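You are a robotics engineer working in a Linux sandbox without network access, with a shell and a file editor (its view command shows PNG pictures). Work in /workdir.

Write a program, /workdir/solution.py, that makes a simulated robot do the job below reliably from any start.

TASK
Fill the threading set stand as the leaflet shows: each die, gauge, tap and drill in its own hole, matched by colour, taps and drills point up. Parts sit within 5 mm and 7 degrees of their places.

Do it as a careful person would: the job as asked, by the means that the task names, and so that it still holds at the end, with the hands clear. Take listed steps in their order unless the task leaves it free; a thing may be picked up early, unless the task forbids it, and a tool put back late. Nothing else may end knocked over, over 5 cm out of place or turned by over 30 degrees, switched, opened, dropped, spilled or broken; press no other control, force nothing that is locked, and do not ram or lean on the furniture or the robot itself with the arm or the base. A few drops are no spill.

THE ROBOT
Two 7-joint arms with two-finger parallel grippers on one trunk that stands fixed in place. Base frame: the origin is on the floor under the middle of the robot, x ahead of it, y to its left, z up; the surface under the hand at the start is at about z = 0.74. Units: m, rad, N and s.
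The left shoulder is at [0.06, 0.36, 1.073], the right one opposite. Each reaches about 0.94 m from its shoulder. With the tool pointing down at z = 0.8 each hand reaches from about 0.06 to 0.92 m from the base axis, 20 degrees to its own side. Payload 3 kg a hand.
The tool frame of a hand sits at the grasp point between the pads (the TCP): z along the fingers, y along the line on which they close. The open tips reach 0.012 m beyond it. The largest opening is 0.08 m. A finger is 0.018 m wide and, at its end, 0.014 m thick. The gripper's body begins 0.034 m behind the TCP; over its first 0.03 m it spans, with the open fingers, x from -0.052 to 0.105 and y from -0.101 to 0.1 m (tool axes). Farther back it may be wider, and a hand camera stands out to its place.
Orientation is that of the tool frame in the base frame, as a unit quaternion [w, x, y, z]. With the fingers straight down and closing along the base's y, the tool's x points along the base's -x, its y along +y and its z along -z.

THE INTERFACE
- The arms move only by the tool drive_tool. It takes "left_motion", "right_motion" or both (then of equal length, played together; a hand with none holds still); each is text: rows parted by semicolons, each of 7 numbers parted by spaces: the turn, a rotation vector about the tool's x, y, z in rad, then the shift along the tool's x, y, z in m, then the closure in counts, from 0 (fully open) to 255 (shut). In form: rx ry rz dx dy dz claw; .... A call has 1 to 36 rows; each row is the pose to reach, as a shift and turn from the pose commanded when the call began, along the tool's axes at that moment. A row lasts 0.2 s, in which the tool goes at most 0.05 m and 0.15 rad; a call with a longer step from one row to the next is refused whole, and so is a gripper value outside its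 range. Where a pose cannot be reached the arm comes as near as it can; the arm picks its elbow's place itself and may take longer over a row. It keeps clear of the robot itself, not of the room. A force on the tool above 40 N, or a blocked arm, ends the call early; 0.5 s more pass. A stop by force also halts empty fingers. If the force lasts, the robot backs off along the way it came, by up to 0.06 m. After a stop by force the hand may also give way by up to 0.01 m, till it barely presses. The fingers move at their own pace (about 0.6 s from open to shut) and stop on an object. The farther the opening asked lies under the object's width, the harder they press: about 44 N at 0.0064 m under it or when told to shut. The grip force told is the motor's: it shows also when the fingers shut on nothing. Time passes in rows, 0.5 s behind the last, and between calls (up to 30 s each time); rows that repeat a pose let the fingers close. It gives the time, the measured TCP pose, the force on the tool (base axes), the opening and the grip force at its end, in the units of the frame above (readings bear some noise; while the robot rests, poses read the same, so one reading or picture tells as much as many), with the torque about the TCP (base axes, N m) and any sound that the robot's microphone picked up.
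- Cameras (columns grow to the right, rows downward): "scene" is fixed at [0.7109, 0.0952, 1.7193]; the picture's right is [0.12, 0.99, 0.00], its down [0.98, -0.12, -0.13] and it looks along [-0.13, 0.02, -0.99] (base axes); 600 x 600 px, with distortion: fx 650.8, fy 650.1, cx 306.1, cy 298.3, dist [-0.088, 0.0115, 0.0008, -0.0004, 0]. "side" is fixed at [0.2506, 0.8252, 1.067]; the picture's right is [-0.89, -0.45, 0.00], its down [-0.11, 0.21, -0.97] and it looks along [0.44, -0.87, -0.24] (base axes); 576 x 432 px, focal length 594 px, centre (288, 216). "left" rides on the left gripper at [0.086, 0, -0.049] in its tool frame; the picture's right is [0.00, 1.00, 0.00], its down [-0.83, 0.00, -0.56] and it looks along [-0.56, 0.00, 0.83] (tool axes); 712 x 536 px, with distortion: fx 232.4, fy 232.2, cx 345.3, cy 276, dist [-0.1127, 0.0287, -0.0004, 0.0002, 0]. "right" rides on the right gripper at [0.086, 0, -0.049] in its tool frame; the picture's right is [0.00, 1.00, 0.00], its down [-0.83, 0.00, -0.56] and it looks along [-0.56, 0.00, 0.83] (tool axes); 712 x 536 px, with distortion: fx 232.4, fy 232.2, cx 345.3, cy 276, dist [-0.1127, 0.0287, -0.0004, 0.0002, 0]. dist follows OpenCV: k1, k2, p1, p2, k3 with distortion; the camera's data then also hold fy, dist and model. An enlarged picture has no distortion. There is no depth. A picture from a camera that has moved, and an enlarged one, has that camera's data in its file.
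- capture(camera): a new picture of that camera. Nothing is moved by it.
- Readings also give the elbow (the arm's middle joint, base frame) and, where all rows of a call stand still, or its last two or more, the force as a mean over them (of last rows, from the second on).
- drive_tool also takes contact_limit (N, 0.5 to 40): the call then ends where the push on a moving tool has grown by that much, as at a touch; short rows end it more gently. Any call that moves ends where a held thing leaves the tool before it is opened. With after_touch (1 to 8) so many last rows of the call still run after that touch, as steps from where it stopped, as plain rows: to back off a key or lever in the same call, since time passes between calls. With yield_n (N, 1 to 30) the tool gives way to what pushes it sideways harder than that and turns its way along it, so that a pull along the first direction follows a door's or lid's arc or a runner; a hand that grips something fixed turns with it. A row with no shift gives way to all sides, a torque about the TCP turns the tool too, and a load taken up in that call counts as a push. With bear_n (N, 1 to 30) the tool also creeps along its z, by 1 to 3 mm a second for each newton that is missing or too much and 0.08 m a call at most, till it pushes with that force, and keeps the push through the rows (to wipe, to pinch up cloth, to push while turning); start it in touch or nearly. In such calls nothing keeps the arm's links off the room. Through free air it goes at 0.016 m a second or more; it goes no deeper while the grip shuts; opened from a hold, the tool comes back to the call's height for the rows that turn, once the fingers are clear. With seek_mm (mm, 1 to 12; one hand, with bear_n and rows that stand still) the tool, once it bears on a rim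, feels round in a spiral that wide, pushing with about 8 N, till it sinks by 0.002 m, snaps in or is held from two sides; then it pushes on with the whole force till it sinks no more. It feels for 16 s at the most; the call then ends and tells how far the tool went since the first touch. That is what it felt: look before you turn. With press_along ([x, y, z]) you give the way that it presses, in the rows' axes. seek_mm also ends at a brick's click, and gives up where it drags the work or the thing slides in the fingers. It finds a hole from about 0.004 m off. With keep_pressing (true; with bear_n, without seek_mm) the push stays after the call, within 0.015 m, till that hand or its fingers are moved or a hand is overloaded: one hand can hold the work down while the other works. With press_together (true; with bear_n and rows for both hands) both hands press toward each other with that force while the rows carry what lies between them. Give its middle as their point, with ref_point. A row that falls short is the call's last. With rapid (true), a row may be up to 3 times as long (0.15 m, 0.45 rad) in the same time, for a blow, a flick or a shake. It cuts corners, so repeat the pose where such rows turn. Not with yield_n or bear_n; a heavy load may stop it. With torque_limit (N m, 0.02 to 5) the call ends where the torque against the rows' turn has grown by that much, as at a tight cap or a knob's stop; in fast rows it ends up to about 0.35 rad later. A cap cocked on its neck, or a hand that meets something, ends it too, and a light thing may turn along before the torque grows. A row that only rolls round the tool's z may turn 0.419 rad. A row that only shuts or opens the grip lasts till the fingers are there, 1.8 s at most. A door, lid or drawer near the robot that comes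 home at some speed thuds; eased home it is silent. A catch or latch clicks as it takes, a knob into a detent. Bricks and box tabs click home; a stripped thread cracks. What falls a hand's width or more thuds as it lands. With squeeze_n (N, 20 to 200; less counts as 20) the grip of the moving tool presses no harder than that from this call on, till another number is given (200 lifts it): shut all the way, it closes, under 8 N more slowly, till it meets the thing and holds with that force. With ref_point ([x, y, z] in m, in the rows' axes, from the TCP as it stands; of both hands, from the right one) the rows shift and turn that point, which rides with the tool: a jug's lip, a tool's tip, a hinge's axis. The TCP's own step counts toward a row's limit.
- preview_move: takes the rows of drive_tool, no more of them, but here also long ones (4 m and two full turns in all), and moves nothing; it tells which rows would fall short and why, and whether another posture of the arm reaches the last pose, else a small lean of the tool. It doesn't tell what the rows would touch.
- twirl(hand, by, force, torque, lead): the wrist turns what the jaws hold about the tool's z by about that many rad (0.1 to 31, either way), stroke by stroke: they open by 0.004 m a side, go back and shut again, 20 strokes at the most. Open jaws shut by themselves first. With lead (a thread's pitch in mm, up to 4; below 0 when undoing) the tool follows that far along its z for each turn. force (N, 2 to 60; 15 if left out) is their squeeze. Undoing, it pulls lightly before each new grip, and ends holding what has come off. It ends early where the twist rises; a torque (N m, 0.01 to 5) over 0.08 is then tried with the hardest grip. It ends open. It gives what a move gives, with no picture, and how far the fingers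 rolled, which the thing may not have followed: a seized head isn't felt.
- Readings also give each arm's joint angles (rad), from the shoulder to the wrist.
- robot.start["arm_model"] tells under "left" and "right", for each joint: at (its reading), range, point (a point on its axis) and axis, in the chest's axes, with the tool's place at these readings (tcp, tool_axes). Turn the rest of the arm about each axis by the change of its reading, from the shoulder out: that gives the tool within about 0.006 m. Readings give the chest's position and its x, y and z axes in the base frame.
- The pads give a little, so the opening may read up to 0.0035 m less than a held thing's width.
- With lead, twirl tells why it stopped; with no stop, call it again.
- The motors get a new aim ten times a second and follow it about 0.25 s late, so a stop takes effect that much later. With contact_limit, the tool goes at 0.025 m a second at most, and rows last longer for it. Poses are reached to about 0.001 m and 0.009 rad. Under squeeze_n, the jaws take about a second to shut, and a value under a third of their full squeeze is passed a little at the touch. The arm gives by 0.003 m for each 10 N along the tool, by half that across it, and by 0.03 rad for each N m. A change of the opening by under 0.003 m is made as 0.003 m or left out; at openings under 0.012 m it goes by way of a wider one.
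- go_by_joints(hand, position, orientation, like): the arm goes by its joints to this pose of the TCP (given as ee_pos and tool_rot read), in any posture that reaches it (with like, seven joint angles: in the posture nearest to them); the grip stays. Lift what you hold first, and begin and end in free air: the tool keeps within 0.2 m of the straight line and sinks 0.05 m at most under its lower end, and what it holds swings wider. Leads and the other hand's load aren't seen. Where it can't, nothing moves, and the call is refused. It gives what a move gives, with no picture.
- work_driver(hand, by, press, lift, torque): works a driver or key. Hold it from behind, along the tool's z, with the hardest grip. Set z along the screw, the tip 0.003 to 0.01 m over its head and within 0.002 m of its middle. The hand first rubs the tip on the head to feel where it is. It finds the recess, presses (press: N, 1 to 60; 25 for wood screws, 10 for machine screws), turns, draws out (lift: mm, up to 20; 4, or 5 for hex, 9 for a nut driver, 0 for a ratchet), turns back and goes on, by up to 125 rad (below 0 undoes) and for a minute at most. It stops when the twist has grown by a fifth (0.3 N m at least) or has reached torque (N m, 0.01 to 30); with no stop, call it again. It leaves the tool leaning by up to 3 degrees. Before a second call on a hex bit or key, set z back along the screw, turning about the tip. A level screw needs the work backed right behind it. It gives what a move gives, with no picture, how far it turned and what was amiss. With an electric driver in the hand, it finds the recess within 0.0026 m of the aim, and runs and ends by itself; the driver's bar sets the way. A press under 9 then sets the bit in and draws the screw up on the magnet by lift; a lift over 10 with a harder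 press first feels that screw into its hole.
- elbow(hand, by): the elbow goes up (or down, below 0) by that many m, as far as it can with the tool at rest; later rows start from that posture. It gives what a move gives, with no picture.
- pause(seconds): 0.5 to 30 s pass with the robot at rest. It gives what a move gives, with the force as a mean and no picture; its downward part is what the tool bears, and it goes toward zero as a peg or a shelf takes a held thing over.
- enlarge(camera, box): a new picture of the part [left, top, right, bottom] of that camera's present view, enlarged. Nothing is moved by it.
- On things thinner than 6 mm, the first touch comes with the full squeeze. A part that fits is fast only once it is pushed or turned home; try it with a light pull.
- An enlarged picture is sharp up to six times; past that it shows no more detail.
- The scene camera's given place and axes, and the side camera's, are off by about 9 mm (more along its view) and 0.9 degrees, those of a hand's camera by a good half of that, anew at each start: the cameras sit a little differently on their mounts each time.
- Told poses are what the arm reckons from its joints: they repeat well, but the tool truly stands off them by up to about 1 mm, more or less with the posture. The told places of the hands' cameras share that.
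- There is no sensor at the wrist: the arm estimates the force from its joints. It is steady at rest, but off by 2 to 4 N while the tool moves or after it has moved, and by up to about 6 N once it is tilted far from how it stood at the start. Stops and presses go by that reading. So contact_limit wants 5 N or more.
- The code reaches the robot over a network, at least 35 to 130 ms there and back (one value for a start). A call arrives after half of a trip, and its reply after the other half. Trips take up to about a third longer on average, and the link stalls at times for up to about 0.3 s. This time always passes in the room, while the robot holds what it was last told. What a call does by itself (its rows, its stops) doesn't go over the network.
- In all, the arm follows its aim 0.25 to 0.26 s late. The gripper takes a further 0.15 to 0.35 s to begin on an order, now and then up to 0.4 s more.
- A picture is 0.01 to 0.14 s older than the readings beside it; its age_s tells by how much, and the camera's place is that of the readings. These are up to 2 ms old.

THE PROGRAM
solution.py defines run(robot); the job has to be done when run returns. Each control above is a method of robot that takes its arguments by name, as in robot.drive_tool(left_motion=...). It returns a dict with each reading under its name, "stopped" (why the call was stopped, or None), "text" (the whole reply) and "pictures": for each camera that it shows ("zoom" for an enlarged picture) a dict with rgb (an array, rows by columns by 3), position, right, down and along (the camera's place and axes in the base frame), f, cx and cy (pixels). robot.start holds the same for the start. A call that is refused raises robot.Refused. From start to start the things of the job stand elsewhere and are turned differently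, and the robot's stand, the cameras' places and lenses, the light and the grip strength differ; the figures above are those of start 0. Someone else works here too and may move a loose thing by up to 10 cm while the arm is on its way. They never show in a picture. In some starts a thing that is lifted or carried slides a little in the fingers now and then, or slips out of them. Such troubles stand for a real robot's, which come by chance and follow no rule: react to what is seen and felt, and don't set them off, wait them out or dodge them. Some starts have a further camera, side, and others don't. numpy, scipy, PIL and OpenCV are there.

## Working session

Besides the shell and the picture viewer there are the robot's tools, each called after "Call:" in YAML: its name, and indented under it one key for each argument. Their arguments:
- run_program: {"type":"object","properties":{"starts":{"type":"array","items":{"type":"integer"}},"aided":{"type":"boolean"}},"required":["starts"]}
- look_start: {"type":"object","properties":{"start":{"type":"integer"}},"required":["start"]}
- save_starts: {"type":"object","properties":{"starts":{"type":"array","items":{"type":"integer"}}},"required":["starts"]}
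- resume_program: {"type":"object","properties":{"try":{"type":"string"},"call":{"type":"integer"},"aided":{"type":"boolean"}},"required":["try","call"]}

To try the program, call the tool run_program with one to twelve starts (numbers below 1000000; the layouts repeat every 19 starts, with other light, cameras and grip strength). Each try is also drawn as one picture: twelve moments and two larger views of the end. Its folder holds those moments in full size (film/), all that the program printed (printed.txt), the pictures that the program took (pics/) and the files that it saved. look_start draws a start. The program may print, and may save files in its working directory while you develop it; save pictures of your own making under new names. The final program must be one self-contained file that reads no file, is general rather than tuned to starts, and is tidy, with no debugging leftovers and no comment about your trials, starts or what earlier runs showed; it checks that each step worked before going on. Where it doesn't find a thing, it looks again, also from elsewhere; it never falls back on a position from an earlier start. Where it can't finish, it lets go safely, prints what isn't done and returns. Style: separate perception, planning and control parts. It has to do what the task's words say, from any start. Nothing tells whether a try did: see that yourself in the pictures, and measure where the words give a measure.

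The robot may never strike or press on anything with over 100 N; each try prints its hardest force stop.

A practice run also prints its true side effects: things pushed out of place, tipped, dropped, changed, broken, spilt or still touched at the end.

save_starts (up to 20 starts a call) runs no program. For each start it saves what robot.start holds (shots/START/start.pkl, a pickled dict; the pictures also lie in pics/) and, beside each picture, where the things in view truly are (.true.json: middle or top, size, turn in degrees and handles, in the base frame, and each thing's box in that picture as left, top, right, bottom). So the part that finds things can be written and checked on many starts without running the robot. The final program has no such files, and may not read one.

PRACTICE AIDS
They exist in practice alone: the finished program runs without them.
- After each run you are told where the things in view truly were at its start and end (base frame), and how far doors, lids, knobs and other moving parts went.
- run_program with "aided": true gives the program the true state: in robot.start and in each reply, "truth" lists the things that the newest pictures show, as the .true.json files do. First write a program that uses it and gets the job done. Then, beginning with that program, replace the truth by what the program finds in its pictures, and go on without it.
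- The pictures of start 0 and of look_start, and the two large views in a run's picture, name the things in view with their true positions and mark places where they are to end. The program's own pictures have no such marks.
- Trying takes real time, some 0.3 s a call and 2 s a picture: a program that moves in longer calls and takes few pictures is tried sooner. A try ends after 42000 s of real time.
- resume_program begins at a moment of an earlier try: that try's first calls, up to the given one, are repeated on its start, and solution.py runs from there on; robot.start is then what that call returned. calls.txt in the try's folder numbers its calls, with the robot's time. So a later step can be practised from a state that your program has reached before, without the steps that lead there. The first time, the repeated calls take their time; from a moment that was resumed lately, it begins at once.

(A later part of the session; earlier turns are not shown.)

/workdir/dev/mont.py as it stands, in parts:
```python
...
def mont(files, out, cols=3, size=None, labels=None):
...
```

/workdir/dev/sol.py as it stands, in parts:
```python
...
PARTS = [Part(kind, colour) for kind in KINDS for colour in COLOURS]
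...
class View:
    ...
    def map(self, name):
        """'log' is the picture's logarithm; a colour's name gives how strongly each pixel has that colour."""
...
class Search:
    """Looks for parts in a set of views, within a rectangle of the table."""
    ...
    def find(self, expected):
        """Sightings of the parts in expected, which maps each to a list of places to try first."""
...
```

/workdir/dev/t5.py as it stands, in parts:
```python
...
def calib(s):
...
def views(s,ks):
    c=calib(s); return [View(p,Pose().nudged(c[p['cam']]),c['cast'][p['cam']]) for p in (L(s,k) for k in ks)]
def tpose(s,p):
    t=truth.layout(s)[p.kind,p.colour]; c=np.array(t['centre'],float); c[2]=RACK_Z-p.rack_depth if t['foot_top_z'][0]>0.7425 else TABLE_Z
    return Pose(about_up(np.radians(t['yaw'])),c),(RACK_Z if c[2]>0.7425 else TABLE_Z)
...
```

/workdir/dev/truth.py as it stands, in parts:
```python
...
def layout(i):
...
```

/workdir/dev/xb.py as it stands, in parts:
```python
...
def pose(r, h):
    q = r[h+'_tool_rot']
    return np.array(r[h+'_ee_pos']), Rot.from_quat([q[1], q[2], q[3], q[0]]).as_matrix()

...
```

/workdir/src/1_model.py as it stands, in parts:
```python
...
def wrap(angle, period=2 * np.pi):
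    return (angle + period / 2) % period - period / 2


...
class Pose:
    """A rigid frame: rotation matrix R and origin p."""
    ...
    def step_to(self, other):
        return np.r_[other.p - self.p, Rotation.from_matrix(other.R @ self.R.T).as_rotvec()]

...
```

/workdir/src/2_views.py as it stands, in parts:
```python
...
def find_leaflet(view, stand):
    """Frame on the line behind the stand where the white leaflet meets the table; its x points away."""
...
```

```bash
cd /workdir && cat src/4_plan.py src/5_control.py
```

```text
# ======================================================================================================
# Planning
# ======================================================================================================

SIDE = dict(left=1, right=-1)
SHOULDER = {hand: np.array([0.06, 0.36 * side, 1.073]) for hand, side in SIDE.items()}
POINTING_DOWN = np.diag([-1.0, 1.0, -1.0])


def tool_pose(position, yaw=0.0, tilt=0.0):
    """The fingers point down and close level. At yaw zero the camera is on the robot's side; tilt raises it."""
    return Pose(about_up(yaw) @ POINTING_DOWN @ turn([0, tilt, 0]), position)


def bearing(hand, position):
    reach = position - SHOULDER[hand]
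    return np.arctan2(reach[..., 1], reach[..., 0])


def wrist_roll(hand, tool):
    """The tool's yaw as the wrist has to make it, counted from the middle of the wrist's range."""
    yaw = np.arctan2(-tool.R[0, 1], tool.R[1, 1])
    return wrap(yaw - bearing(hand, tool.p) + SIDE[hand] * np.pi / 4)


def way_between(hand, begin, end, stride, swing=0.13):
    """Poses along the straight line, turning the way round that the wrist's range allows."""
    spin = wrist_roll(hand, end) - wrist_roll(hand, begin) + bearing(hand, end.p) - bearing(hand, begin.p)
    rest = Rotation.from_matrix(begin.R.T @ about_up(-spin) @ end.R).as_rotvec()
    count = max(np.linalg.norm(end.p - begin.p) / stride, np.hypot(spin, np.linalg.norm(rest)) / swing)
    fractions = np.linspace(0, 1, max(int(np.ceil(count)), 1) + 1)[1:]
    return [Pose(about_up(spin * t) @ begin.R @ turn(rest * t), begin.p + t * (end.p - begin.p)) for t in fractions]


def hand_points(opening):
    """Points on the hand's underside in the tool frame, and which of them are on the fingers."""
    pad = opening / MM / 2
    finger = np.concatenate([grid([-x, 0, x], np.linspace(pad + inner, pad + outer, 3), [z]) for x, inner, outer, z in
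                             ((7, 0, 14, 12), (9, 0, 15, 10), (10, 0, 18, -6), (12, 4, 23, -15), (13, 8, 27, -23))])
    across_hand, across_camera = np.linspace(-101, 101, 25), [-15, -5, 5, 15]
    circle = np.array([[np.cos(a), np.sin(a), 0] for a in np.radians(np.arange(0, 360, 10))])
    body = [grid([-14, -5, 5, 14], across_hand, [-34]), grid([-23, 23], across_hand, [-46, -100]),
            grid([-52, -42, -32], across_camera, [-44]), grid([-52], across_camera, [-62, -81])]
    body += [grid([x], across_camera, [z]) for x, z in ((87, -45), (93, -52), (99, -60), (105, -67), (78, -51), (69, -58),
                                                        (60, -66), (50, -72), (40, -80), (95, -74), (86, -80))]
    body += [circle * radius + UP * z for radius, z in ((38, -98), (50, -100), (62, -112), (62, -150), (62, -200))]
    points = np.concatenate([finger, finger * [1, -1, 1]] + body) * MM
    return points, np.arange(len(points)) < 2 * len(finger)


class Bench:
    """What is known of the table: the stand, the leaflet, the racks, other clutter and where each part is."""

    def __init__(self, stand, leaflet):
        self.stand, self.leaflet = stand, leaflet
        self.clutter = self.racks = np.zeros(MAP_POINTS.shape[:2], bool)
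        self.parts = {}

    def seat(self, part, hole_of=None):
        """The part as it stands in its own hole, or in that of another."""
        owner = hole_of or part
        foot = self.stand(owner.hole) + UP * (STAND_Z - RING_Z - owner.hole_depth)
        return Sighting(Pose(p=foot), STAND_Z)

    def seated(self, part):
        seen = self.parts.get(part)
        if seen is None:
            return False
        off = seen.pose.p - self.seat(part).pose.p
        return np.hypot(*off[:2]) < 3 * MM and abs(off[2]) < 2 * MM and seen.pose.axis[2] > np.cos(np.radians(5))

    def ground(self, clutter_height):
        ground = np.full(self.racks.shape, TABLE_Z, np.float32)
        ground[self.clutter & (cv2.dilate(self.racks.astype(np.uint8), disc(22 * MM)) == 0)] += clutter_height
        return ground

    def obstacles(self, without=None, parts=None):
        return Obstacles(self, without, self.parts if parts is None else parts)


class Obstacles:
    """Height maps of everything but one part: a tight one that must be kept, and two roomier ones that should be."""

    def __init__(self, bench, without, parts):
        known = np.clip(TABLE_Z + LEAFLET_SLOPE * bench.leaflet.inverse()(MAP_POINTS)[..., 0], TABLE_Z, LEAFLET_TOP)
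        known = np.maximum(known, np.maximum(bench.racks * RACK_Z, covered_by_stand(bench.stand) * STAND_Z))
        known = known.astype(np.float32)
        clutter = bench.clutter & (cv2.dilate(bench.racks.astype(np.uint8), disc(22 * MM)) == 0)
        clutter = (clutter & ~covered_by_stand(bench.stand, 20 * MM)).astype(np.uint8)
        for part, seen in parts.items():
            points, radii = part.spine(seen.pose)
            rise = np.sqrt(max(1 - seen.pose.axis[2] ** 2, 0))
            for point, radius in zip(points, radii):
                i, j = cell_of(point)
                if part is without:
                    cv2.circle(clutter, (int(j), int(i)), int((radius + 28 * MM) / CELL), 0, -1)
                    continue
                shape = disc(radius)
                reach = len(shape) // 2
                patch = known[max(i - reach, 0):i + reach + 1, max(j - reach, 0):j + reach + 1]
                if patch.shape == shape.shape:
                    np.maximum(patch, shape * np.float32(point[2] + radius * rise), out=patch)
        self.tight = cv2.dilate(np.maximum(known, clutter * np.float32(TABLE_Z + 30 * MM)), disc(4 * MM))
        doubtful = np.maximum(known, clutter * np.float32(TABLE_Z + 70 * MM))
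        self.roomy = [cv2.dilate(doubtful, disc(margin)) for margin in (10 * MM, 20 * MM)]


def wrist_centres(hand, R, p):
    """Where the wrist is when the arm stretches towards these tool poses."""
    z = R[..., 2]
    flange = p - 0.207 * z
    back = SHOULDER[hand] - flange
    return flange + 0.088 * unit(back - np.sum(back * z, -1, keepdims=True) * z)


def stretch(hand, R, p):
    """How far the wrist is short of the arm's full reach."""
    return 0.7194 - np.linalg.norm(wrist_centres(hand, R, p) - SHOULDER[hand], axis=-1)


def stacked(poses):
    return np.array([pose.R for pose in poses]), np.array([pose.p for pose in poses])


def in_room(hand, R, p, points):
    """Points of the tool frame at each pose, followed by a few under the wrist."""
    under = np.array([[0, 0, -70], [50, 0, -50], [-50, 0, -50], [0, 50, -50], [0, -50, -50]]) * MM
    return np.concatenate([points @ R.transpose(0, 2, 1) + p[:, None], wrist_centres(hand, R, p)[:, None] + under], 1)


def pose_costs(hand, R, p, opening, obstacles):
    """How awkward each tool pose is for reach, wrist and room; infinite where it cannot be had."""
    spare = np.minimum(stretch(hand, R, p), stretch(hand, R, p + UP * 0.08))
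    roll = np.abs(wrap(np.arctan2(-R[:, 0, 1], R[:, 1, 1]) - bearing(hand, p) + SIDE[hand] * np.pi / 4))
    cost = np.full(len(p), np.inf)
    good = (spare > 10 * MM) & (spare < 0.46) & (roll < 2.65) & (R[:, 2, 2] < -0.5)
    if good.any():
        points, fingers = hand_points(opening)
        points = in_room(hand, R[good], p[good], points)
        fingers = np.r_[fingers, np.zeros(points.shape[1] - len(fingers), bool)]
        cells, z = cell_of(points), points[..., 2]
        clear = np.all(z - obstacles.tight[cells] > np.where(fingers, 0.5 * MM, 3 * MM), 1)
        crowding = sum(weight * ramp(z - roomy[cells], np.where(fingers, 0, 10 * MM), -5 * MM).max(1)
                       for weight, roomy in zip((2.0, 0.7), obstacles.roomy))
        awkward = (2 * ramp(spare[good], 50 * MM, 10 * MM) ** 2 + ramp(roll[good], 2.2, 2.65) + 0.08 * roll[good]
                   + 0.5 * ramp(-SIDE[hand] * p[good, 1], 0.0, 0.25))
        cost[good] = np.where(clear, crowding + awkward, np.inf)
    return cost


def spun(pose, centre, angles):
    """The pose turned about the vertical through centre by each angle, as stacked rotations and origins."""
    turns = turn(np.outer(angles, UP))
    return turns @ pose.R, turns @ (pose.p - centre) + centre


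SPINS = np.radians(np.arange(0, 360, 5))


def opening_for(part):
    return 2 * float(part.radius_at(part.length)) + 11 * MM


def tip_drop(tilt):
    """How far the fingers' lowest corner lies under the TCP."""
    return max(12 * np.cos(tilt) + 7 * abs(np.sin(tilt)), 10 * np.cos(tilt) + 9 * abs(np.sin(tilt))) * MM


def grasps(part, seen):
    """Families of grasps as (extra cost, tool poses); within a family the part sits alike in the hand."""
    families = []
    if seen.upright:
        spins = np.radians(np.arange(0, 360, 60)) if part.kind == "gauge" else SPINS
        lean = 0 if part.kind != "die" else part.foot_radius * np.sqrt(1 - seen.pose.axis[2] ** 2)
        for tilt in np.radians([0, 10, 20, 30, 40, 50, -10, -20, -30, -40]):
            if part.kind == "die":
                heights = [(max(0.3 * part.length - 6 * MM * abs(tilt), 2 * MM, lean / 2) + tip_drop(tilt), 0)] * int(abs(tilt) < 0.6)
            else:
                heights = [(part.length - 20 * MM, 0), (part.length - 11 * MM, 0.5)]
            for height, extra in heights:
                local = tool_pose(UP * height, 0, tilt)
                families.append((extra + abs(tilt) * (2.5 if tilt > 0 else 3.5),
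                                 [seen.pose @ Pose(about_up(spin)) @ local for spin in spins]))
        return families
    heading = np.arctan2(seen.pose.axis[1], seen.pose.axis[0])
    pitch = np.arcsin(seen.pose.axis[2])
    options = [(heading + flip, 0.0, share * part.length, abs(share - 0.55))
               for flip in (0, np.pi) for share in (0.55, 0.4, 0.7, 0.25, 0.85)]
    options += [(heading, np.radians(tilt), max(part.length - back, part.length / 2), abs(tilt - 45) / 20)
                for tilt in (45, 38, 30) for back in (16 * MM, 26 * MM)]
    for yaw, tilt, height, extra in options:
        on_axis = seen.pose(UP * height)
        radius = float(part.radius_at(height)) * (0.866 if part.kind == "gauge" else 1)
        rise = max(tip_drop(tilt) - radius + 1.3 * MM + 9 * MM * abs(np.sin(pitch)) * 0, 0)
        families.append((1 + extra, [tool_pose(on_axis + UP * rise, yaw, tilt)]))
    return families


class Goal:
    """Where a part is to be put: in a hole of the stand (hole_of tells whose) or on the bare table."""

    def __init__(self, place, hole_of=None):
        self.place, self.hole_of = place, hole_of

    def tools(self, part, held):
        """Tool poses that put the part there, given its pose in the tool frame; stacked."""
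        target = self.place.pose
        if not self.place.upright:
            return stacked([target @ Pose(about_up(spin)) @ held.inverse() for spin in [self.level_spin(held)]])
        tool = target @ held.inverse()
        if part.kind == "die":
            lowest = tool(hand_points(0.03)[0])[:, 2].min()
            tool = tool.shifted(UP * np.clip(self.place.floor + MM - lowest, 0, 16 * MM))
        return spun(tool, target.p, SPINS)

    def level_spin(self, held):
        """The spin about its axis that leaves the hand above a lying part."""
        back = self.place.pose.R.T @ UP
        fingers = -held.R[2]
        return np.arctan2(back[1], back[0]) - np.arctan2(fingers[1], fingers[0])


class Leg:
    """One pick and put by one hand."""

    def __init__(self, cost, hand, pick, put, goal):
        self.cost, self.hand, self.pick, self.put, self.goal = cost, hand, pick, put, goal


def legs(part, seen, goal, obstacles):
    """The ways to bring a part from where it is to the goal in one go, best first."""
    found = []
    for extra, picks in grasps(part, seen):
        R, p = stacked(picks)
        for hand in HANDS:
            pick_costs = pose_costs(hand, R, p, opening_for(part), obstacles)
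            if not np.isfinite(pick_costs.min()):
                continue
            put_R, put_p = goal.tools(part, picks[pick_costs.argmin()].inverse() @ seen.pose)
            put_costs = pose_costs(hand, put_R, put_p, opening_for(part) - 3 * MM, obstacles)
            if np.isfinite(put_costs.min()):
                put = Pose(put_R[put_costs.argmin()], put_p[put_costs.argmin()])
                found.append(Leg(extra + pick_costs.min() + put_costs.min(), hand, picks[pick_costs.argmin()], put, goal))
    return sorted(found, key=lambda leg: leg.cost)


def clear_spot(bench, obstacles, hand):
    """The roomiest place on the bare table within easy reach of both hands, rather on this hand's side."""
    room = cv2.distanceTransform((obstacles.roomy[0] <= TABLE_Z + MM).astype(np.uint8), cv2.DIST_L2, 5) * CELL
    far = np.linalg.norm(MAP_POINTS - [0.48, 0.1 * SIDE[hand], TABLE_Z], axis=-1)
    return MAP_POINTS.reshape(-1, 3)[np.argmax(np.minimum(room, 0.13) - 0.4 * far)]


def stopovers(bench, part, seen, obstacles, parts):
    """Places to set a part down on the way: upright ones, and for a lying part also lying ones."""
    spot = clear_spot(bench, obstacles, "left" if seen.pose.p[1] > 0 else "right")
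    taken = [other.pose.p for other in parts.values()]
    upright = [Goal(bench.seat(part, other), other) for other in PARTS
               if part.kind != "die" and other is not part and other.kind != "die"
               and 0 <= other.foot_radius - part.foot_radius < 2.7 * MM
               and all(np.linalg.norm((bench.stand(other.hole) - foot)[:2]) > 8 * MM for foot in taken)]
    if part.kind == "die" or part.foot_radius > 0.07 * part.length:
        upright.append(Goal(Sighting(Pose(p=spot), TABLE_Z)))
    radius = float(part.head_radius)
    lying = [Goal(Sighting(lying_pose(about_up(angle)[:, 0], spot + UP * radius, 0.7 * part.length), 0.0))
             for angle in np.radians(np.arange(0, 360, 45)) if not seen.upright]
    return upright, lying


def plan(bench, part, parts=None, stopover=True):
    """First legs of the ways to get a part into its hole, best first, each with the cost of the whole way."""
    parts = bench.parts if parts is None else parts
    seen, obstacles = parts[part], bench.obstacles(part, parts)
    home = Goal(bench.seat(part), part)
    direct = legs(part, seen, home, obstacles)
    if not stopover or direct and direct[0].cost < 6:
        return direct
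    upright, lying = stopovers(bench, part, seen, obstacles, parts)

    def by_way_of(start, onward):
        found = []
        for goal, rest in onward:
            for leg in legs(part, start, goal, obstacles)[:3]:
                leg.cost += rest + 4
                found.append(leg)
        return found

    def with_cost(goals, ways):
        costs = [min([leg.cost for leg in ways(goal.place)], default=np.inf) for goal in goals]
        return sorted([entry for entry in zip(goals, costs) if np.isfinite(entry[1])], key=lambda entry: entry[1])

    upright = with_cost(upright, lambda place: legs(part, place, home, obstacles))
    lying = with_cost(lying, lambda place: legs(part, place, home, obstacles) + by_way_of(place, upright[:3]))
    return sorted(direct + by_way_of(seen, upright + lying), key=lambda leg: leg.cost)


def best_order(bench, parts):
    """The order in which these parts stand least in each other's way."""
    costs = {}

    def cost(part, before):
        if (part, before) not in costs:
            places = {**bench.parts, **{other: bench.seat(other) for other in before}}
            costs[part, before] = min([leg.cost for leg in plan(bench, part, places, stopover=False)], default=12)
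        return costs[part, before]

    return list(min(itertools.permutations(parts),
                    key=lambda order: sum(cost(part, frozenset(order[:k])) for k, part in enumerate(order))))


def route(hand, begin, end, opening, obstacles, load=None, floor=0.0):
    """Waypoints up, across at the lowest level with room to spare, and down; load is points carried by the tool."""
    points = hand_points(opening)[0] if load is None else np.r_[hand_points(opening)[0], load]
    best = (np.inf, None)
    for pull in (0.0, 0.08, 0.16):
        ends = [Pose(pose.R, [pose.p[0], pose.p[1], 0]) for pose in (begin, end)]
        way = way_between(hand, *ends, 1.0, 0.3)
        middle = [way_between(hand, *ends, np.linalg.norm(ends[1].p - ends[0].p) / 1.99 + 1e-6, 9)[0].shifted([-pull, 0, 0])]
        corners = [ends[0]] + middle * (pull > 0) + [ends[1]]
        way = [pose for a, b in zip(corners, corners[1:]) for pose in way_between(hand, a, b, 8 * MM, 0.07)]
        R, p = stacked(way)
        swept = in_room(hand, R, p + UP * begin.p[2], points) - UP * begin.p[2]
        z = max((obstacles.roomy[0][cell_of(swept)] - swept[..., 2]).max() + 14 * MM, floor, min(begin.p[2], end.p[2]))
        short = max(5 * MM - stretch(hand, R, p + UP * z).min(), 0)
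        if z + 0.3 * pull + 20 * short < best[0]:
            lifted = [pose.shifted(UP * max(z, low)) for pose, low in
                      zip(corners, [begin.p[2] * (begin.p[2] < z + 0.02)] + [z] * (pull > 0) + [end.p[2]])]
            if begin.p[2] >= z + 0.02:
                lifted = lifted[1:]
            best = (z + 0.3 * pull + 20 * short, lifted + [end])
    return best[1]


# ======================================================================================================
# Control
# ======================================================================================================

class Arm:
    """One arm with its gripper and camera. It keeps track of the commanded pose, from which rows count."""

    def __init__(self, robot, hand):
        self.robot, self.hand = robot, hand
        self.reading = robot.start
        self.aim = self.measured
        self.claw = claw_for(self.opening)
        self.mount = self.aim.inverse() @ View(robot.start["pictures"][hand]).told
        self.mount_error = Pose()

    @property
    def measured(self):
        w, x, y, z = self.reading[self.hand + "_tool_rot"]
        return Pose(Rotation.from_quat([x, y, z, w]).as_matrix(), self.reading[self.hand + "_ee_pos"])

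    @property
    def opening(self):
        return self.reading[self.hand + "_opening"]

    @property
    def force(self):
        return np.array(self.reading[self.hand + "_wrist_force"], float)

    def _rows(self, poses):
        back = self.aim.inverse()
        steps = [back @ pose for pose in poses]
        numbers = [np.r_[Rotation.from_matrix(step.R).as_rotvec(), step.p] for step in steps]
        return {self.hand + "_motion": ";".join(" ".join(f"{v:.6f}" for v in row) + f" {self.claw}" for row in numbers)}

    def _drive(self, poses, **options):
        """Run rows through the poses; true if the tool got to the last one."""
        for first in range(0, len(poses), 18):
            chunk = poses[first:first + 18]
            begin = self.aim
            self.reading = self.robot.drive_tool(**self._rows(chunk), **options)
            self.aim = chunk[-1]
            if self.reading["stopped"] and "contact_limit" in options:
                line = unit(self.aim.p - begin.p)
                self.aim = begin.shifted(line * ((self.measured.p - begin.p) @ line))
            miss = self.aim.step_to(self.measured)
            astray = np.linalg.norm(miss[:3]) > 3 * MM or np.linalg.norm(miss[3:]) > 0.025
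            if astray:
                self.aim = self.measured
            if self.reading["stopped"] or astray:
                return False
        return True

    def go(self, *waypoints, stride=40 * MM):
        """Move through the waypoints, ending with short rows so that the last pose is met closely."""
        poses, begin = [], self.aim
        for end in waypoints:
            poses += way_between(self.hand, begin, end, stride)
            begin = end
        before = poses[-2] if len(poses) > 1 else self.aim
        last = before.step_to(begin)
        size = max(np.linalg.norm(last[:3]) / (4 * MM), np.linalg.norm(last[3:]) / 0.025)
        if size > 1.5:
            poses.insert(-1, begin.nudged(-last / size))
        return self._drive(poses + [begin])

    def feel(self, by, limit=6.0):
        """Shift gently until something is touched; gives how far the tool went."""
        begin = self.aim
        self._drive(way_between(self.hand, begin, begin.shifted(by), 4 * MM), contact_limit=limit)
        return np.linalg.norm(self.aim.p - begin.p)

    def set_opening(self, width, **options):
        self.claw = claw_for(width)
        self._drive([self.aim], **options)

    def can_follow(self, *waypoints):
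        poses, begin = [], self.aim
        for end in waypoints:
            poses += way_between(self.hand, begin, end, 0.3, 0.9)
            begin = end
        return "fall short" not in self.robot.preview_move(**self._rows(poses))["text"]


def claw_for(width):
    return int(np.clip(round(255 * (1 - width / 0.08)), 0, 255))


class Camera:
    """Takes pictures with one of the robot's cameras."""

    def __init__(self, robot, name):
        self.robot, self.name = robot, name
        self.error = Pose()

    def whole(self):
        return View(self.robot.capture(camera=self.name)["pictures"][self.name], self.error)

    def close(self, whole, points):
        """An enlarged picture of the points, or the whole picture where they do not show or fill most of it."""
        pixels = whole.project(points)
        pixels = pixels[whole.inside(pixels, border=-60)]
        if not len(pixels):
            return whole
        low, high = pixels.min(0), pixels.max(0)
        half = whole.size / 2 * max(np.max((high - low) / whole.size), 1 / 6)
        if half[0] > 0.45 * whole.size[0]:
            return whole
        middle = np.clip((low + high) / 2, half, whole.size - half)
        box = [int(round(v)) for v in np.r_[middle - half, middle + half]]
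        return View(self.robot.enlarge(camera=self.name, box=box)["pictures"]["zoom"], self.error)
```

```bash
cd /workdir && cat solution.py && cat dev/hook.py dev/truth.py dev/t5.py dev/t9.py dev/t11.py dev/showlog.py dev/mont.py dev/t1.py; ls runs
```

```text
import sys; sys.path.insert(0, '/workdir/dev')
from sol import *
import truth, hook, pickle
np.set_printoptions(precision=2, suppress=True, linewidth=160)
def run(robot):
    robot = hook.Rec(robot)
    T = truth.layout(1)
    arms = {h: Arm(robot, h) for h in HANDS}; cams = {h: Camera(robot, h) for h in HANDS}
    park = {h: tool_pose([0.35, SIDE[h]*0.55, 1.08]) for h in HANDS}
    for h in HANDS: arms[h].go(park[h])
    out = []
    for h, o in (HANDS, HANDS[::-1]):
        s = SIDE[h]; a = arms[h]
        arms[o].go(tool_pose([0.42, -s*0.12, 1.05], s*np.pi/2, -0.97))
        for part in PARTS:
            t = T[part.kind, part.colour]; c = np.array(t['centre'])
            if (c[1] > 0) != (s > 0): continue
            top = c[2]+part.length/2
            z = 0.7795 if part.kind == 'die' else top-0.012
            yaw = np.radians(t['yaw']+90)
            if part.kind == 'gauge': yaw += np.radians(30)*s
            P = tool_pose([c[0], c[1], z], yaw); H = tool_pose([c[0], c[1], 1.07], yaw)
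            a.claw = claw_for(2*part.head_radius+0.012)
            a.go(H, P); a.set_opening(0); w = a.opening
            a.go(H, tool_pose([0.42, s*0.16, 1.07+min(z-top+part.length, 0.1)*0.5], 0))
            mid = a.aim.p-[0, 0, z-c[2]]
            full = cams[o].whole()
            v = cams[o].close(full, mid+grid([-.02, .02], [0], [-part.length*0.6, part.length*0.6]))
            v2 = cams[o].close(full, mid+[[0, 0, -part.length/2+0.015]])
            own = cams[h].whole(); v3 = cams[h].close(own, mid+[[0, 0, -part.length/2+0.01]])
            out.append((part.name, h, a.aim, z-top+part.length, v, v2, own, v3))
            a.go(H, P.shifted([0, 0, 0.035])); d = a.feel([0, 0, -0.04]); a.set_opening(2*part.head_radius+0.012); a.go(H)
            print(part.name, w, round(d*1000, 2), a.aim.step_to(a.measured)*1000)
        a.go(park[h]); arms[o].go(park[o])
    pickle.dump(out, open('parts.pkl', 'wb'))
"""Records every call of a run (development only)."""
import pickle, time, numpy as np
class Rec:
    def __init__(s, robot):
        s._r = robot; s.start = robot.start; s.Refused = robot.Refused; s.log = open('log.pkl', 'wb'); s.n = 0; s.truth = robot.start.get('truth')
        s.txt = open('replies.txt', 'w')
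        pickle.dump(('start', {}, {k: v for k, v in robot.start.items()}), s.log)
    def __getattr__(s, name):
        f = getattr(s._r, name)
        def call(**kw):
            r = f(**kw); s.n += 1
            if r.get('truth'): s.truth = r['truth']
            pickle.dump((name, kw, r), s.log); s.log.flush()
            s.txt.write(f"{s.n} {name} { {k: (v if len(str(v)) < 40 else str(v).count(';') + 1) for k, v in kw.items()} } {r.get('text', '')[:700]!r}\n"); s.txt.flush()
            return r
        return call
def load(path):
    out = []
    with open(path + '/log.pkl', 'rb') as f:
        while True:
            try: out.append(pickle.load(f))
            except EOFError: return out
import json, glob, numpy as np
COL=['yellow','blue','red','green']
def parse(things):
    out={}
    for t in things:
        n=t['name']
        if 'stand' in n: out['stand']=t; continue
        if 'gauge' in n:
            L=max(t['size']); out[('gauge',COL[int(np.argmin(abs(np.array([.066,.07,.074,.078])-L)))])]=t; continue
        c=n.split('-')[0]
        if c not in COL: continue
        k='die' if 'die' in n else 'tap' if 'tap' in n else 'drill'
        out[(k,c)]=t
    return out
def layout(i):
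    th=[]
    for f in sorted(glob.glob(f'/workdir/shots/{i}/pics/*.true.json')): th+=json.load(open(f))['things']
    o=parse(th)
    if ('drill','green') not in o:
        a,b,c=[np.array(o[k]['centre']) for k in (('drill','yellow'),('tap','blue'),('tap','red'))]
        p=a+b-c; p[2]=0.824
        o[('drill','green')]=dict(centre=list(p),foot_top_z=[0.744,0.904],tilt=0,yaw=o[('drill','yellow')]['yaw'],size=[.014,.014,.16])
    return o
def hole(st,k,c):
    a=np.radians(st['yaw']); x=-0.087+0.058*COL.index(c); y=dict(die=-0.052,gauge=-0.002,tap=0.036,drill=0.073)[k]
    return np.array(st['centre'][:2])+[x*np.cos(a)-y*np.sin(a),x*np.sin(a)+y*np.cos(a)]
from t1 import *
import os
from mont import mont
def draw(v,part,pose,floor=0,img=None):
    img=v.rgb[:,:,::-1].copy() if img is None else img
    f,o=in_sight(v,part,pose,floor); px,n,_=across(v,pose,o)
    for p,k in zip(px,o[3]): cv2.circle(img,tuple(np.int32(np.clip(p,-999,9999)*16)),12,(255,0,255) if k==PAINT else (255,255,0),-1,cv2.LINE_AA,4)
    return img
def calib(s):
    fn=f'/workdir/dev/cal{s}.pkl'
    if not os.path.exists(fn):
        T=tstand(s); out={}; st=[]
        for h,ks in (('left',range(5,16,3)),('right',range(17,28,3))):
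            sights=[]
            for k in ks:
                v=View(L(s,k)); g2,sc=search_stand(v,T.p[:2],(0.03,0.03),T.yaw+np.radians(np.arange(-2,2.1,1)))
                sights.append((v.told, v.told.inverse()@fit_stand([v],g2,shift=0.02)[0]))
            def res(x):
                M=Pose().nudged(x[:6]); St=T.nudged(np.r_[x[6:8],0,0,0,x[8]])
                return np.concatenate([St.step_to(c@M@f)/([0.5*MM]*3+[0.002]*3) for c,f in sights])
            x,C=robust_solve(res,np.zeros(9),[.006]*3+[.01]*3+[.02,.02,.1]); out[h]=x[:6]; st.append(x[6:])
        x=np.mean(st,0); St=T.nudged(np.r_[x[:2],0,0,0,x[2]]); out['stand']=(St.R,St.p)
        v=View(L(s,0)); g,sc=search_stand(v,(0.68,0.05),(0.22,0.3),np.radians(np.arange(0,360,2)))
        z=View(L(s,1)); f,n=fit_stand([z],g,shift=0.02)
        out['scene']=Pose().step_to(z.told.inverse()@St@f.inverse()@z.told)
        out['cast']={h:colour_cast(View(L(s,k),Pose().nudged(out[h])),St) for h,k in (('scene',1),('left',11),('right',23))}
        pickle.dump(out,open(fn,'wb'))
    return pickle.load(open(fn,'rb'))
def views(s,ks):
    c=calib(s); return [View(p,Pose().nudged(c[p['cam']]),c['cast'][p['cam']]) for p in (L(s,k) for k in ks)]
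def tpose(s,p):
    t=truth.layout(s)[p.kind,p.colour]; c=np.array(t['centre'],float); c[2]=RACK_Z-p.rack_depth if t['foot_top_z'][0]>0.7425 else TABLE_Z
    return Pose(about_up(np.radians(t['yaw'])),c),(RACK_Z if c[2]>0.7425 else TABLE_Z)
if __name__=='__main__':
    s=0; V=views(s,[2,3,6,9,12,15,18,21,24,27]); ims=[v.rgb[:,:,::-1].copy() for v in V]
    for p in PARTS:
        P,fl=tpose(s,p); t=time.time()
        f=fit_part(V,p,P,[2*MM,2*MM,2*MM,1e-4,1e-4,0.3],fl,blur=0.2*MM)
        print(p.name,P.step_to(f)*1000,np.array([likeness(v,p,f,fl,np.zeros((1,3)))[0] for v in V]),round(time.time()-t,2))
        for v,im in zip(V,ims): draw(v,p,f,fl,im)
    mont([ims[k] for k in (3,5,7,9)],'/workdir/v/a.png',2,900,['']*9)
from t5 import *
ims=[]
for s in (0,3,4,11,18,29,27,36):
    V=views(s,[k for k in range(28) if k not in (0,4,7,10,13,16,19,22,25)]); St=Pose(*calib(s)['stand']); t=time.time()
    S=Search(V,St.p[:2]-[0.35,0.45],St.p[:2]+[0.25,0.45]); out=[]; own=[]
    for p in PARTS:
        f=S.standing(p); P,fl=tpose(s,p)
        if f.pose is None: out.append(p.name+' none'); continue
        e=P.step_to(f.pose); own+=[f.pose.p]*bool(f.floor>0.75 and f.score>0.55)
        out.append('%.2f'%f.score+(' %s %s'%(p.name,e[:3]*1000) if np.linalg.norm(e[:3])>0.002 else '')+('(%d)'%np.degrees(wrap(e[5],np.pi/3)) if p.kind=='gauge' else ''))
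    v=views(s,[0])[0]; F=find_leaflet(v,St); g=0.74+0.03*map_clutter(v,St)+0.06*map_racks(own)
    print(s,round(time.time()-t,1),' '.join(out),F.p[0].round(3))
    ims.append(cv2.applyColorMap(np.uint8(np.clip((g-0.74)/0.1,0,1)*255),cv2.COLORMAP_VIRIDIS))
mont(ims,'/workdir/v/a.png',4,400,[str(s) for s in (0,3,4,11,18,29,27,36)])
from t5 import *
LEAF={0:.84,3:.937,4:.825,11:.947,18:.953,10:.943,8:.828,17:.889}
def bench_of(s):
    St=tstand(s); o=truth.layout(s)
    far=max(max(t['centre'][0] for k,t in o.items() if k!='stand')+0.05, St(grid([-.12,.12],[-.09,.09],[0]))[:,0].max()+0.02)
    b=Bench(St,Pose(None,[LEAF.get(s,far),0,TABLE_Z]))
    for p in PARTS:
        P,fl=tpose(s,p); b.parts[p]=Sighting(P,fl)
    if s==3: b.parts[PARTS[7]]=Sighting(lying_pose(np.array([0,1.,0]),np.array([.777,.426,.75]),.039),0)
    b.racks=map_racks([x.pose.p for x in b.parts.values() if x.floor>0.75])
    return b
def desc(l): 
    t=np.degrees(np.arcsin(l.pick.R[2,0])); return '%s%.0f/%.1f'%(l.hand[0],t,l.cost)
if __name__=='__main__':
  for s in map(int,sys.argv[1:]):
    b=bench_of(s); t=time.time(); out=[]
    for kind in KINDS:
        for p in best_order(b,[p for p in PARTS if p.kind==kind]):
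            txt=p.colour[0]+':'
            for k in range(3):
                L_=plan(b,p)
                if not L_: txt+='NONE'; break
                txt+=desc(L_[0]); b.parts[p]=L_[0].goal.place
                if L_[0].goal.hole_of is p: break
                txt+='>'+(L_[0].goal.hole_of.name if L_[0].goal.hole_of else 'table')+'>'
            out.append(txt); b.parts[p]=b.seat(p)
        out.append('|')
    print(s,round(time.time()-t),' '.join(out),flush=True)
import sys; sys.path.insert(0,'/workdir/dev')
import hook, numpy as np
L=hook.load(sys.argv[1]); a,b=int(sys.argv[2]),int(sys.argv[3])
for i,(n,kw,r) in enumerate(L):
    if not a<=i<=b or n!='drive_tool': continue
    h='left' if 'left_motion' in kw else 'right'
    m=kw[h+'_motion'].split(';')
    print(i,h[0],len(m),' '.join('%.3f'%float(v) for v in m[-1].split()[3:6]),m[-1].split()[-1],{k:v for k,v in kw.items() if 'motion' not in k} or '',r['time_s'],r[h+'_ee_pos'],r[h+'_wrist_force'],r[h+'_opening'],r['stopped'] or '', r['text'][:0])
import sys, cv2, numpy as np
def mont(files, out, cols=3, size=None, labels=None):
    ims=[cv2.imread(f) if isinstance(f,str) else f for f in files]
    H=max(i.shape[0] for i in ims); W=max(i.shape[1] for i in ims)
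    if size: 
        k=size/W; ims=[cv2.resize(i,None,fx=k,fy=k,interpolation=cv2.INTER_AREA) for i in ims]
        H=max(i.shape[0] for i in ims); W=max(i.shape[1] for i in ims)
    rows=(len(ims)+cols-1)//cols
    o=np.zeros((rows*H,cols*W,3),np.uint8)
    for k,i in enumerate(ims):
        y,x=k//cols*H,k%cols*W
        o[y:y+i.shape[0],x:x+i.shape[1]]=i
        lab = labels[k] if labels else (files[k].split('/')[-1][:-4] if isinstance(files[k],str) else str(k))
        cv2.putText(o,lab,(x+4,y+16),0,0.5,(255,0,255),1)
    cv2.imwrite(out,o)
if __name__=='__main__':
    mont(sys.argv[4:],sys.argv[1],int(sys.argv[2]),int(sys.argv[3]) or None)
import pickle, numpy as np, sys, time
sys.path.insert(0,'/workdir/dev')
from sol import *
import truth
np.set_printoptions(precision=2, suppress=True, linewidth=160)
def L(s,k): return pickle.load(open(f'/workdir/runs/008_start{s}/snap{k:02d}.pkl','rb'))
def tstand(s):
    t=truth.layout(s)['stand']; return Pose(about_up(np.radians(t['yaw'])), t['centre'][:2]+[RING_Z])
if __name__=='__main__':
  for s in (0,3,4,11,18,29,27,36):
    T=tstand(s); t=time.time()
    v=View(L(s,0)); g,sc=search_stand(v,(0.68,0.05),(0.22,0.3),np.radians(np.arange(0,360,2)))
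    z=View(L(s,1)); f,n=fit_stand([z],g,shift=0.02)
    print(s,'scene',round(sc,2),T.step_to(g)*1000,T.step_to(f)*1000,n,round(time.time()-t,2))
    for k in range(5,28,3):
        t=time.time()
        v=View(L(s,k)); g2,sc=search_stand(v,f.p[:2],(0.05,0.05),f.yaw+np.radians(np.arange(-5,5.1,1)))
        f2,n=fit_stand([v],g2); e=RingEdges(v,f2,0.8*MM); r=e.residuals(f2)
        print('   ',k,round(sc,2),T.step_to(f2)*1000,n,len(r),round(np.mean(r),2),round(np.std(r),2),round(time.time()-t,2))
002_start3
004_start0
005_start0
006_start0
007_start0
008_start0
008_start11
008_start18
008_start27
008_start29
008_start3
008_start36
008_start4
009_start1
```

View /workdir/start0/pics/000_scene.png

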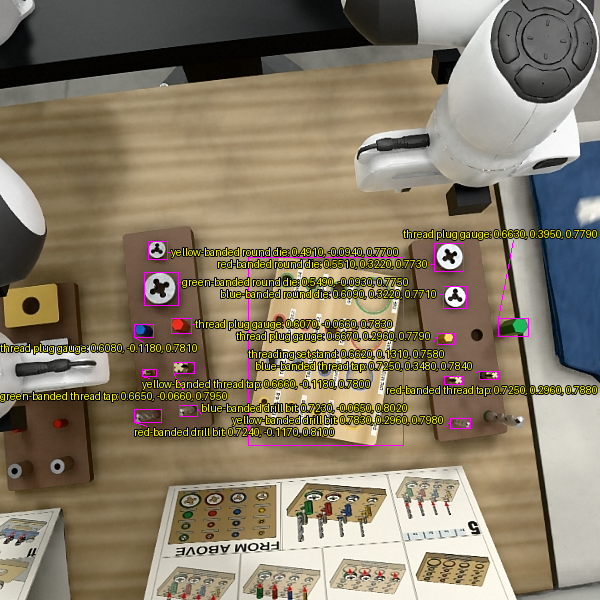

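```bash
cd /workdir && cat dev/build.sh && bash dev/build.sh && rm -f dev/cal*.pkl && cat > dev/t12.py <<'EOF'
from t5 import *
for s in map(int,sys.argv[1:]):
    V=views(s,[k for k in range(28) if k not in (0,4,7,10,13,16,19,22,25)]); St=Pose(*calib(s)['stand']); t=time.time()
    v=views(s,[0])[0]; F=find_leaflet(v,St)
    S=Search(V,St.p[:2]-[0.35,0.45],St.p[:2]+[0.3,0.45],St,F); out=[]
    found=S.find({p:[] for p in PARTS})
    for p in PARTS:
        P,fl=tpose(s,p); f=found.get(p)
        if f is None: out.append(p.name+' none'); continue
        e=P.step_to(f.pose)
        out.append('%.2f'%f.score+(' %s %s %s'%(p.name,e[:3]*1000,f.pose.axis) if np.linalg.norm(e[:3])>0.002 else '')+('(%d)'%np.degrees(wrap(e[5],np.pi/3)) if p.kind=='gauge' else ''))
    print(s,round(time.time()-t,1),' '.join(out),F.p[0].round(3),flush=True)
EOF
cd dev && python3 t12.py 0 3 4 11 18 29 27 36
```

```text
#!/bin/bash
cd /workdir; cat src/[0-9]*.py > dev/sol.py
0 5.9 0.75 0.77 0.81 0.71 0.98(0) 0.88(8) 0.93(0) 0.88(-1) 0.75 0.73 0.86 0.78 0.83 0.74 0.80 0.81 0.84
3 9.5 yellow die none 0.73 0.74 0.82 0.98(11) 0.82(2) 0.94 red gauge [-1.42  1.46 -0.14] [ 0. -0.  1.](1) 0.88 green gauge [  6.24 -38.93   9.95] [-0.15  0.99  0.03](-26) 0.77 0.75 0.80 0.80 0.84 0.74 0.77 red drill [-1.03  1.93 -0.46] [ 0. -0.  1.] 0.84 0.937
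4 7.7 0.58 0.72 0.77 0.82 0.99(7) 0.81(7) 0.93(2) 0.67(13) 0.73 0.74 0.81 0.86 0.84 0.74 0.77 0.74 0.825
11 7.2 0.56 0.68 0.66 0.85 0.97(-12) 0.79(7) 0.93(-1) 0.90(1) 0.76 0.72 0.76 0.76 0.78 0.74 0.76 0.78 0.947
18 10.3 0.55 0.56 0.71 0.61 0.98(-9) 0.78(8) 0.92(2) 0.89(0) 0.74 0.74 0.81 0.79 0.79 0.70 0.79 0.82 0.953
29 8.6 0.55 0.65 0.76 0.69 0.99(-4) 0.82(10) 0.94(0) 0.84(2) 0.72 0.69 0.76 0.70 0.81 0.75 0.62 red drill [  73.22 -143.47   13.93] [-0.99 -0.11  0.08] 0.76 0.943
27 10.5 0.67 0.73 0.78 0.80 0.98(-2) 0.85(-3) 0.93(3) 0.85(3) 0.58 yellow tap [-267.18  235.47   51.05] [ 0.15  0.69 -0.71] 0.80 0.82 0.87 0.51 yellow drill [-336.32 -112.86   32.94] [ 0.46 -0.88 -0.09] blue drill none red drill none green drill none 0.828
36 6.9 0.52 0.76 0.80 0.81 0.98(3) 0.81(9) 0.93(-1) 0.92(0) 0.72 0.67 0.80 0.83 0.82 0.77 0.81 0.66 0.889
```

```bash
cd /workdir/dev && python3 - <<'EOF'
from t1 import *
for s in range(19):
    o=truth.layout(s); st=np.array(o['stand']['centre'][:2]); P=np.array([t['centre'][:2] for k,t in o.items() if k!='stand'])
    print(s, st, round(o['stand']['yaw']), 'rel', (P-st).min(0), (P-st).max(0), 'abs', P.min(0), P.max(0), len(P), [ (k,t['foot_top_z'],t['tilt']) for k,t in o.items() if k!='stand' and t['foot_top_z'][0]<0.7425])
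EOF
```

```text
0 [0.66 0.13] 163 rel [-0.17 -0.25] [0.12 0.26] abs [ 0.49 -0.12] [0.78 0.4 ] 16 [(('gauge', 'green'), [0.74, 0.818], 0)]
1 [0.63 0.01] 167 rel [-0.09 -0.25] [0.15 0.24] abs [ 0.54 -0.23] [0.78 0.26] 16 []
2 [0.69 0.01] -81 rel [-0.22 -0.27] [0.07 0.25] abs [ 0.47 -0.26] [0.76 0.26] 16 []
3 [0.78 0.13] 87 rel [-0.22 -0.27] [0.1  0.29] abs [ 0.55 -0.14] [0.88 0.43] 16 [(('gauge', 'green'), [0.74, 0.76], 90)]
4 [ 0.59 -0.01] -175 rel [-0.14 -0.22] [0.16 0.24] abs [ 0.45 -0.23] [0.74 0.23] 16 [(('gauge', 'green'), [0.74, 0.818], 0)]
5 [0.62 0.01] -17 rel [-0.15 -0.24] [0.16 0.26] abs [ 0.46 -0.23] [0.77 0.27] 16 []
6 [0.67 0.02] 88 rel [-0.14 -0.28] [0.1  0.24] abs [ 0.53 -0.26] [0.77 0.26] 16 []
7 [0.58 0.  ] -167 rel [-0.13 -0.25] [0.18 0.26] abs [ 0.46 -0.25] [0.77 0.26] 16 []
8 [0.55 0.15] -5 rel [ 0.01 -0.21] [0.24 0.23] abs [ 0.55 -0.06] [0.78 0.39] 16 [(('gauge', 'green'), [0.74, 0.818], 0)]
9 [ 0.67 -0.04] 7 rel [-0.09 -0.25] [0.15 0.29] abs [ 0.57 -0.29] [0.81 0.24] 16 [(('gauge', 'green'), [0.74, 0.818], 0)]
10 [0.74 0.09] -9 rel [-0.18 -0.31] [0.15 0.26] abs [ 0.56 -0.22] [0.88 0.35] 16 [(('gauge', 'green'), [0.74, 0.818], 0)]
11 [ 0.76 -0.04] -82 rel [-0.14 -0.29] [0.12 0.29] abs [ 0.62 -0.33] [0.88 0.25] 16 [(('gauge', 'green'), [0.74, 0.818], 0)]
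12 [ 0.65 -0.  ] 175 rel [-0.06 -0.25] [0.19 0.24] abs [ 0.58 -0.26] [0.83 0.24] 16 [(('gauge', 'green'), [0.74, 0.818], 0)]
13 [0.57 0.13] 5 rel [-0.05 -0.2 ] [0.22 0.26] abs [ 0.52 -0.07] [0.8  0.39] 16 [(('gauge', 'green'), [0.74, 0.818], 0)]
14 [0.68 0.13] -89 rel [-0.15 -0.27] [0.16 0.27] abs [ 0.53 -0.14] [0.83 0.4 ] 16 [(('gauge', 'green'), [0.74, 0.818], 0)]
15 [0.63 0.08] 19 rel [-0.18 -0.27] [0.15 0.26] abs [ 0.46 -0.19] [0.78 0.34] 16 [(('gauge', 'green'), [0.74, 0.818], 0)]
16 [0.66 0.07] -12 rel [-0.19 -0.26] [0.11 0.28] abs [ 0.47 -0.19] [0.77 0.35] 16 [(('gauge', 'green'), [0.74, 0.818], 0)]
17 [0.64 0.11] 174 rel [-0.06 -0.27] [0.18 0.26] abs [ 0.58 -0.17] [0.82 0.36] 16 []
18 [0.79 0.06] -102 rel [-0.18 -0.25] [0.09 0.29] abs [ 0.61 -0.19] [0.88 0.35] 16 [(('gauge', 'green'), [0.74, 0.818], 0)]
```

```bash
cd /workdir/dev && python3 - <<'EOF'
from mont import mont
mont([f'/workdir/shots/{i}/pics/000_scene.png' for i in range(19)],'/workdir/v/a.png',5,390,[str(i) for i in range(19)])
EOF
```

```text
(no output)
```

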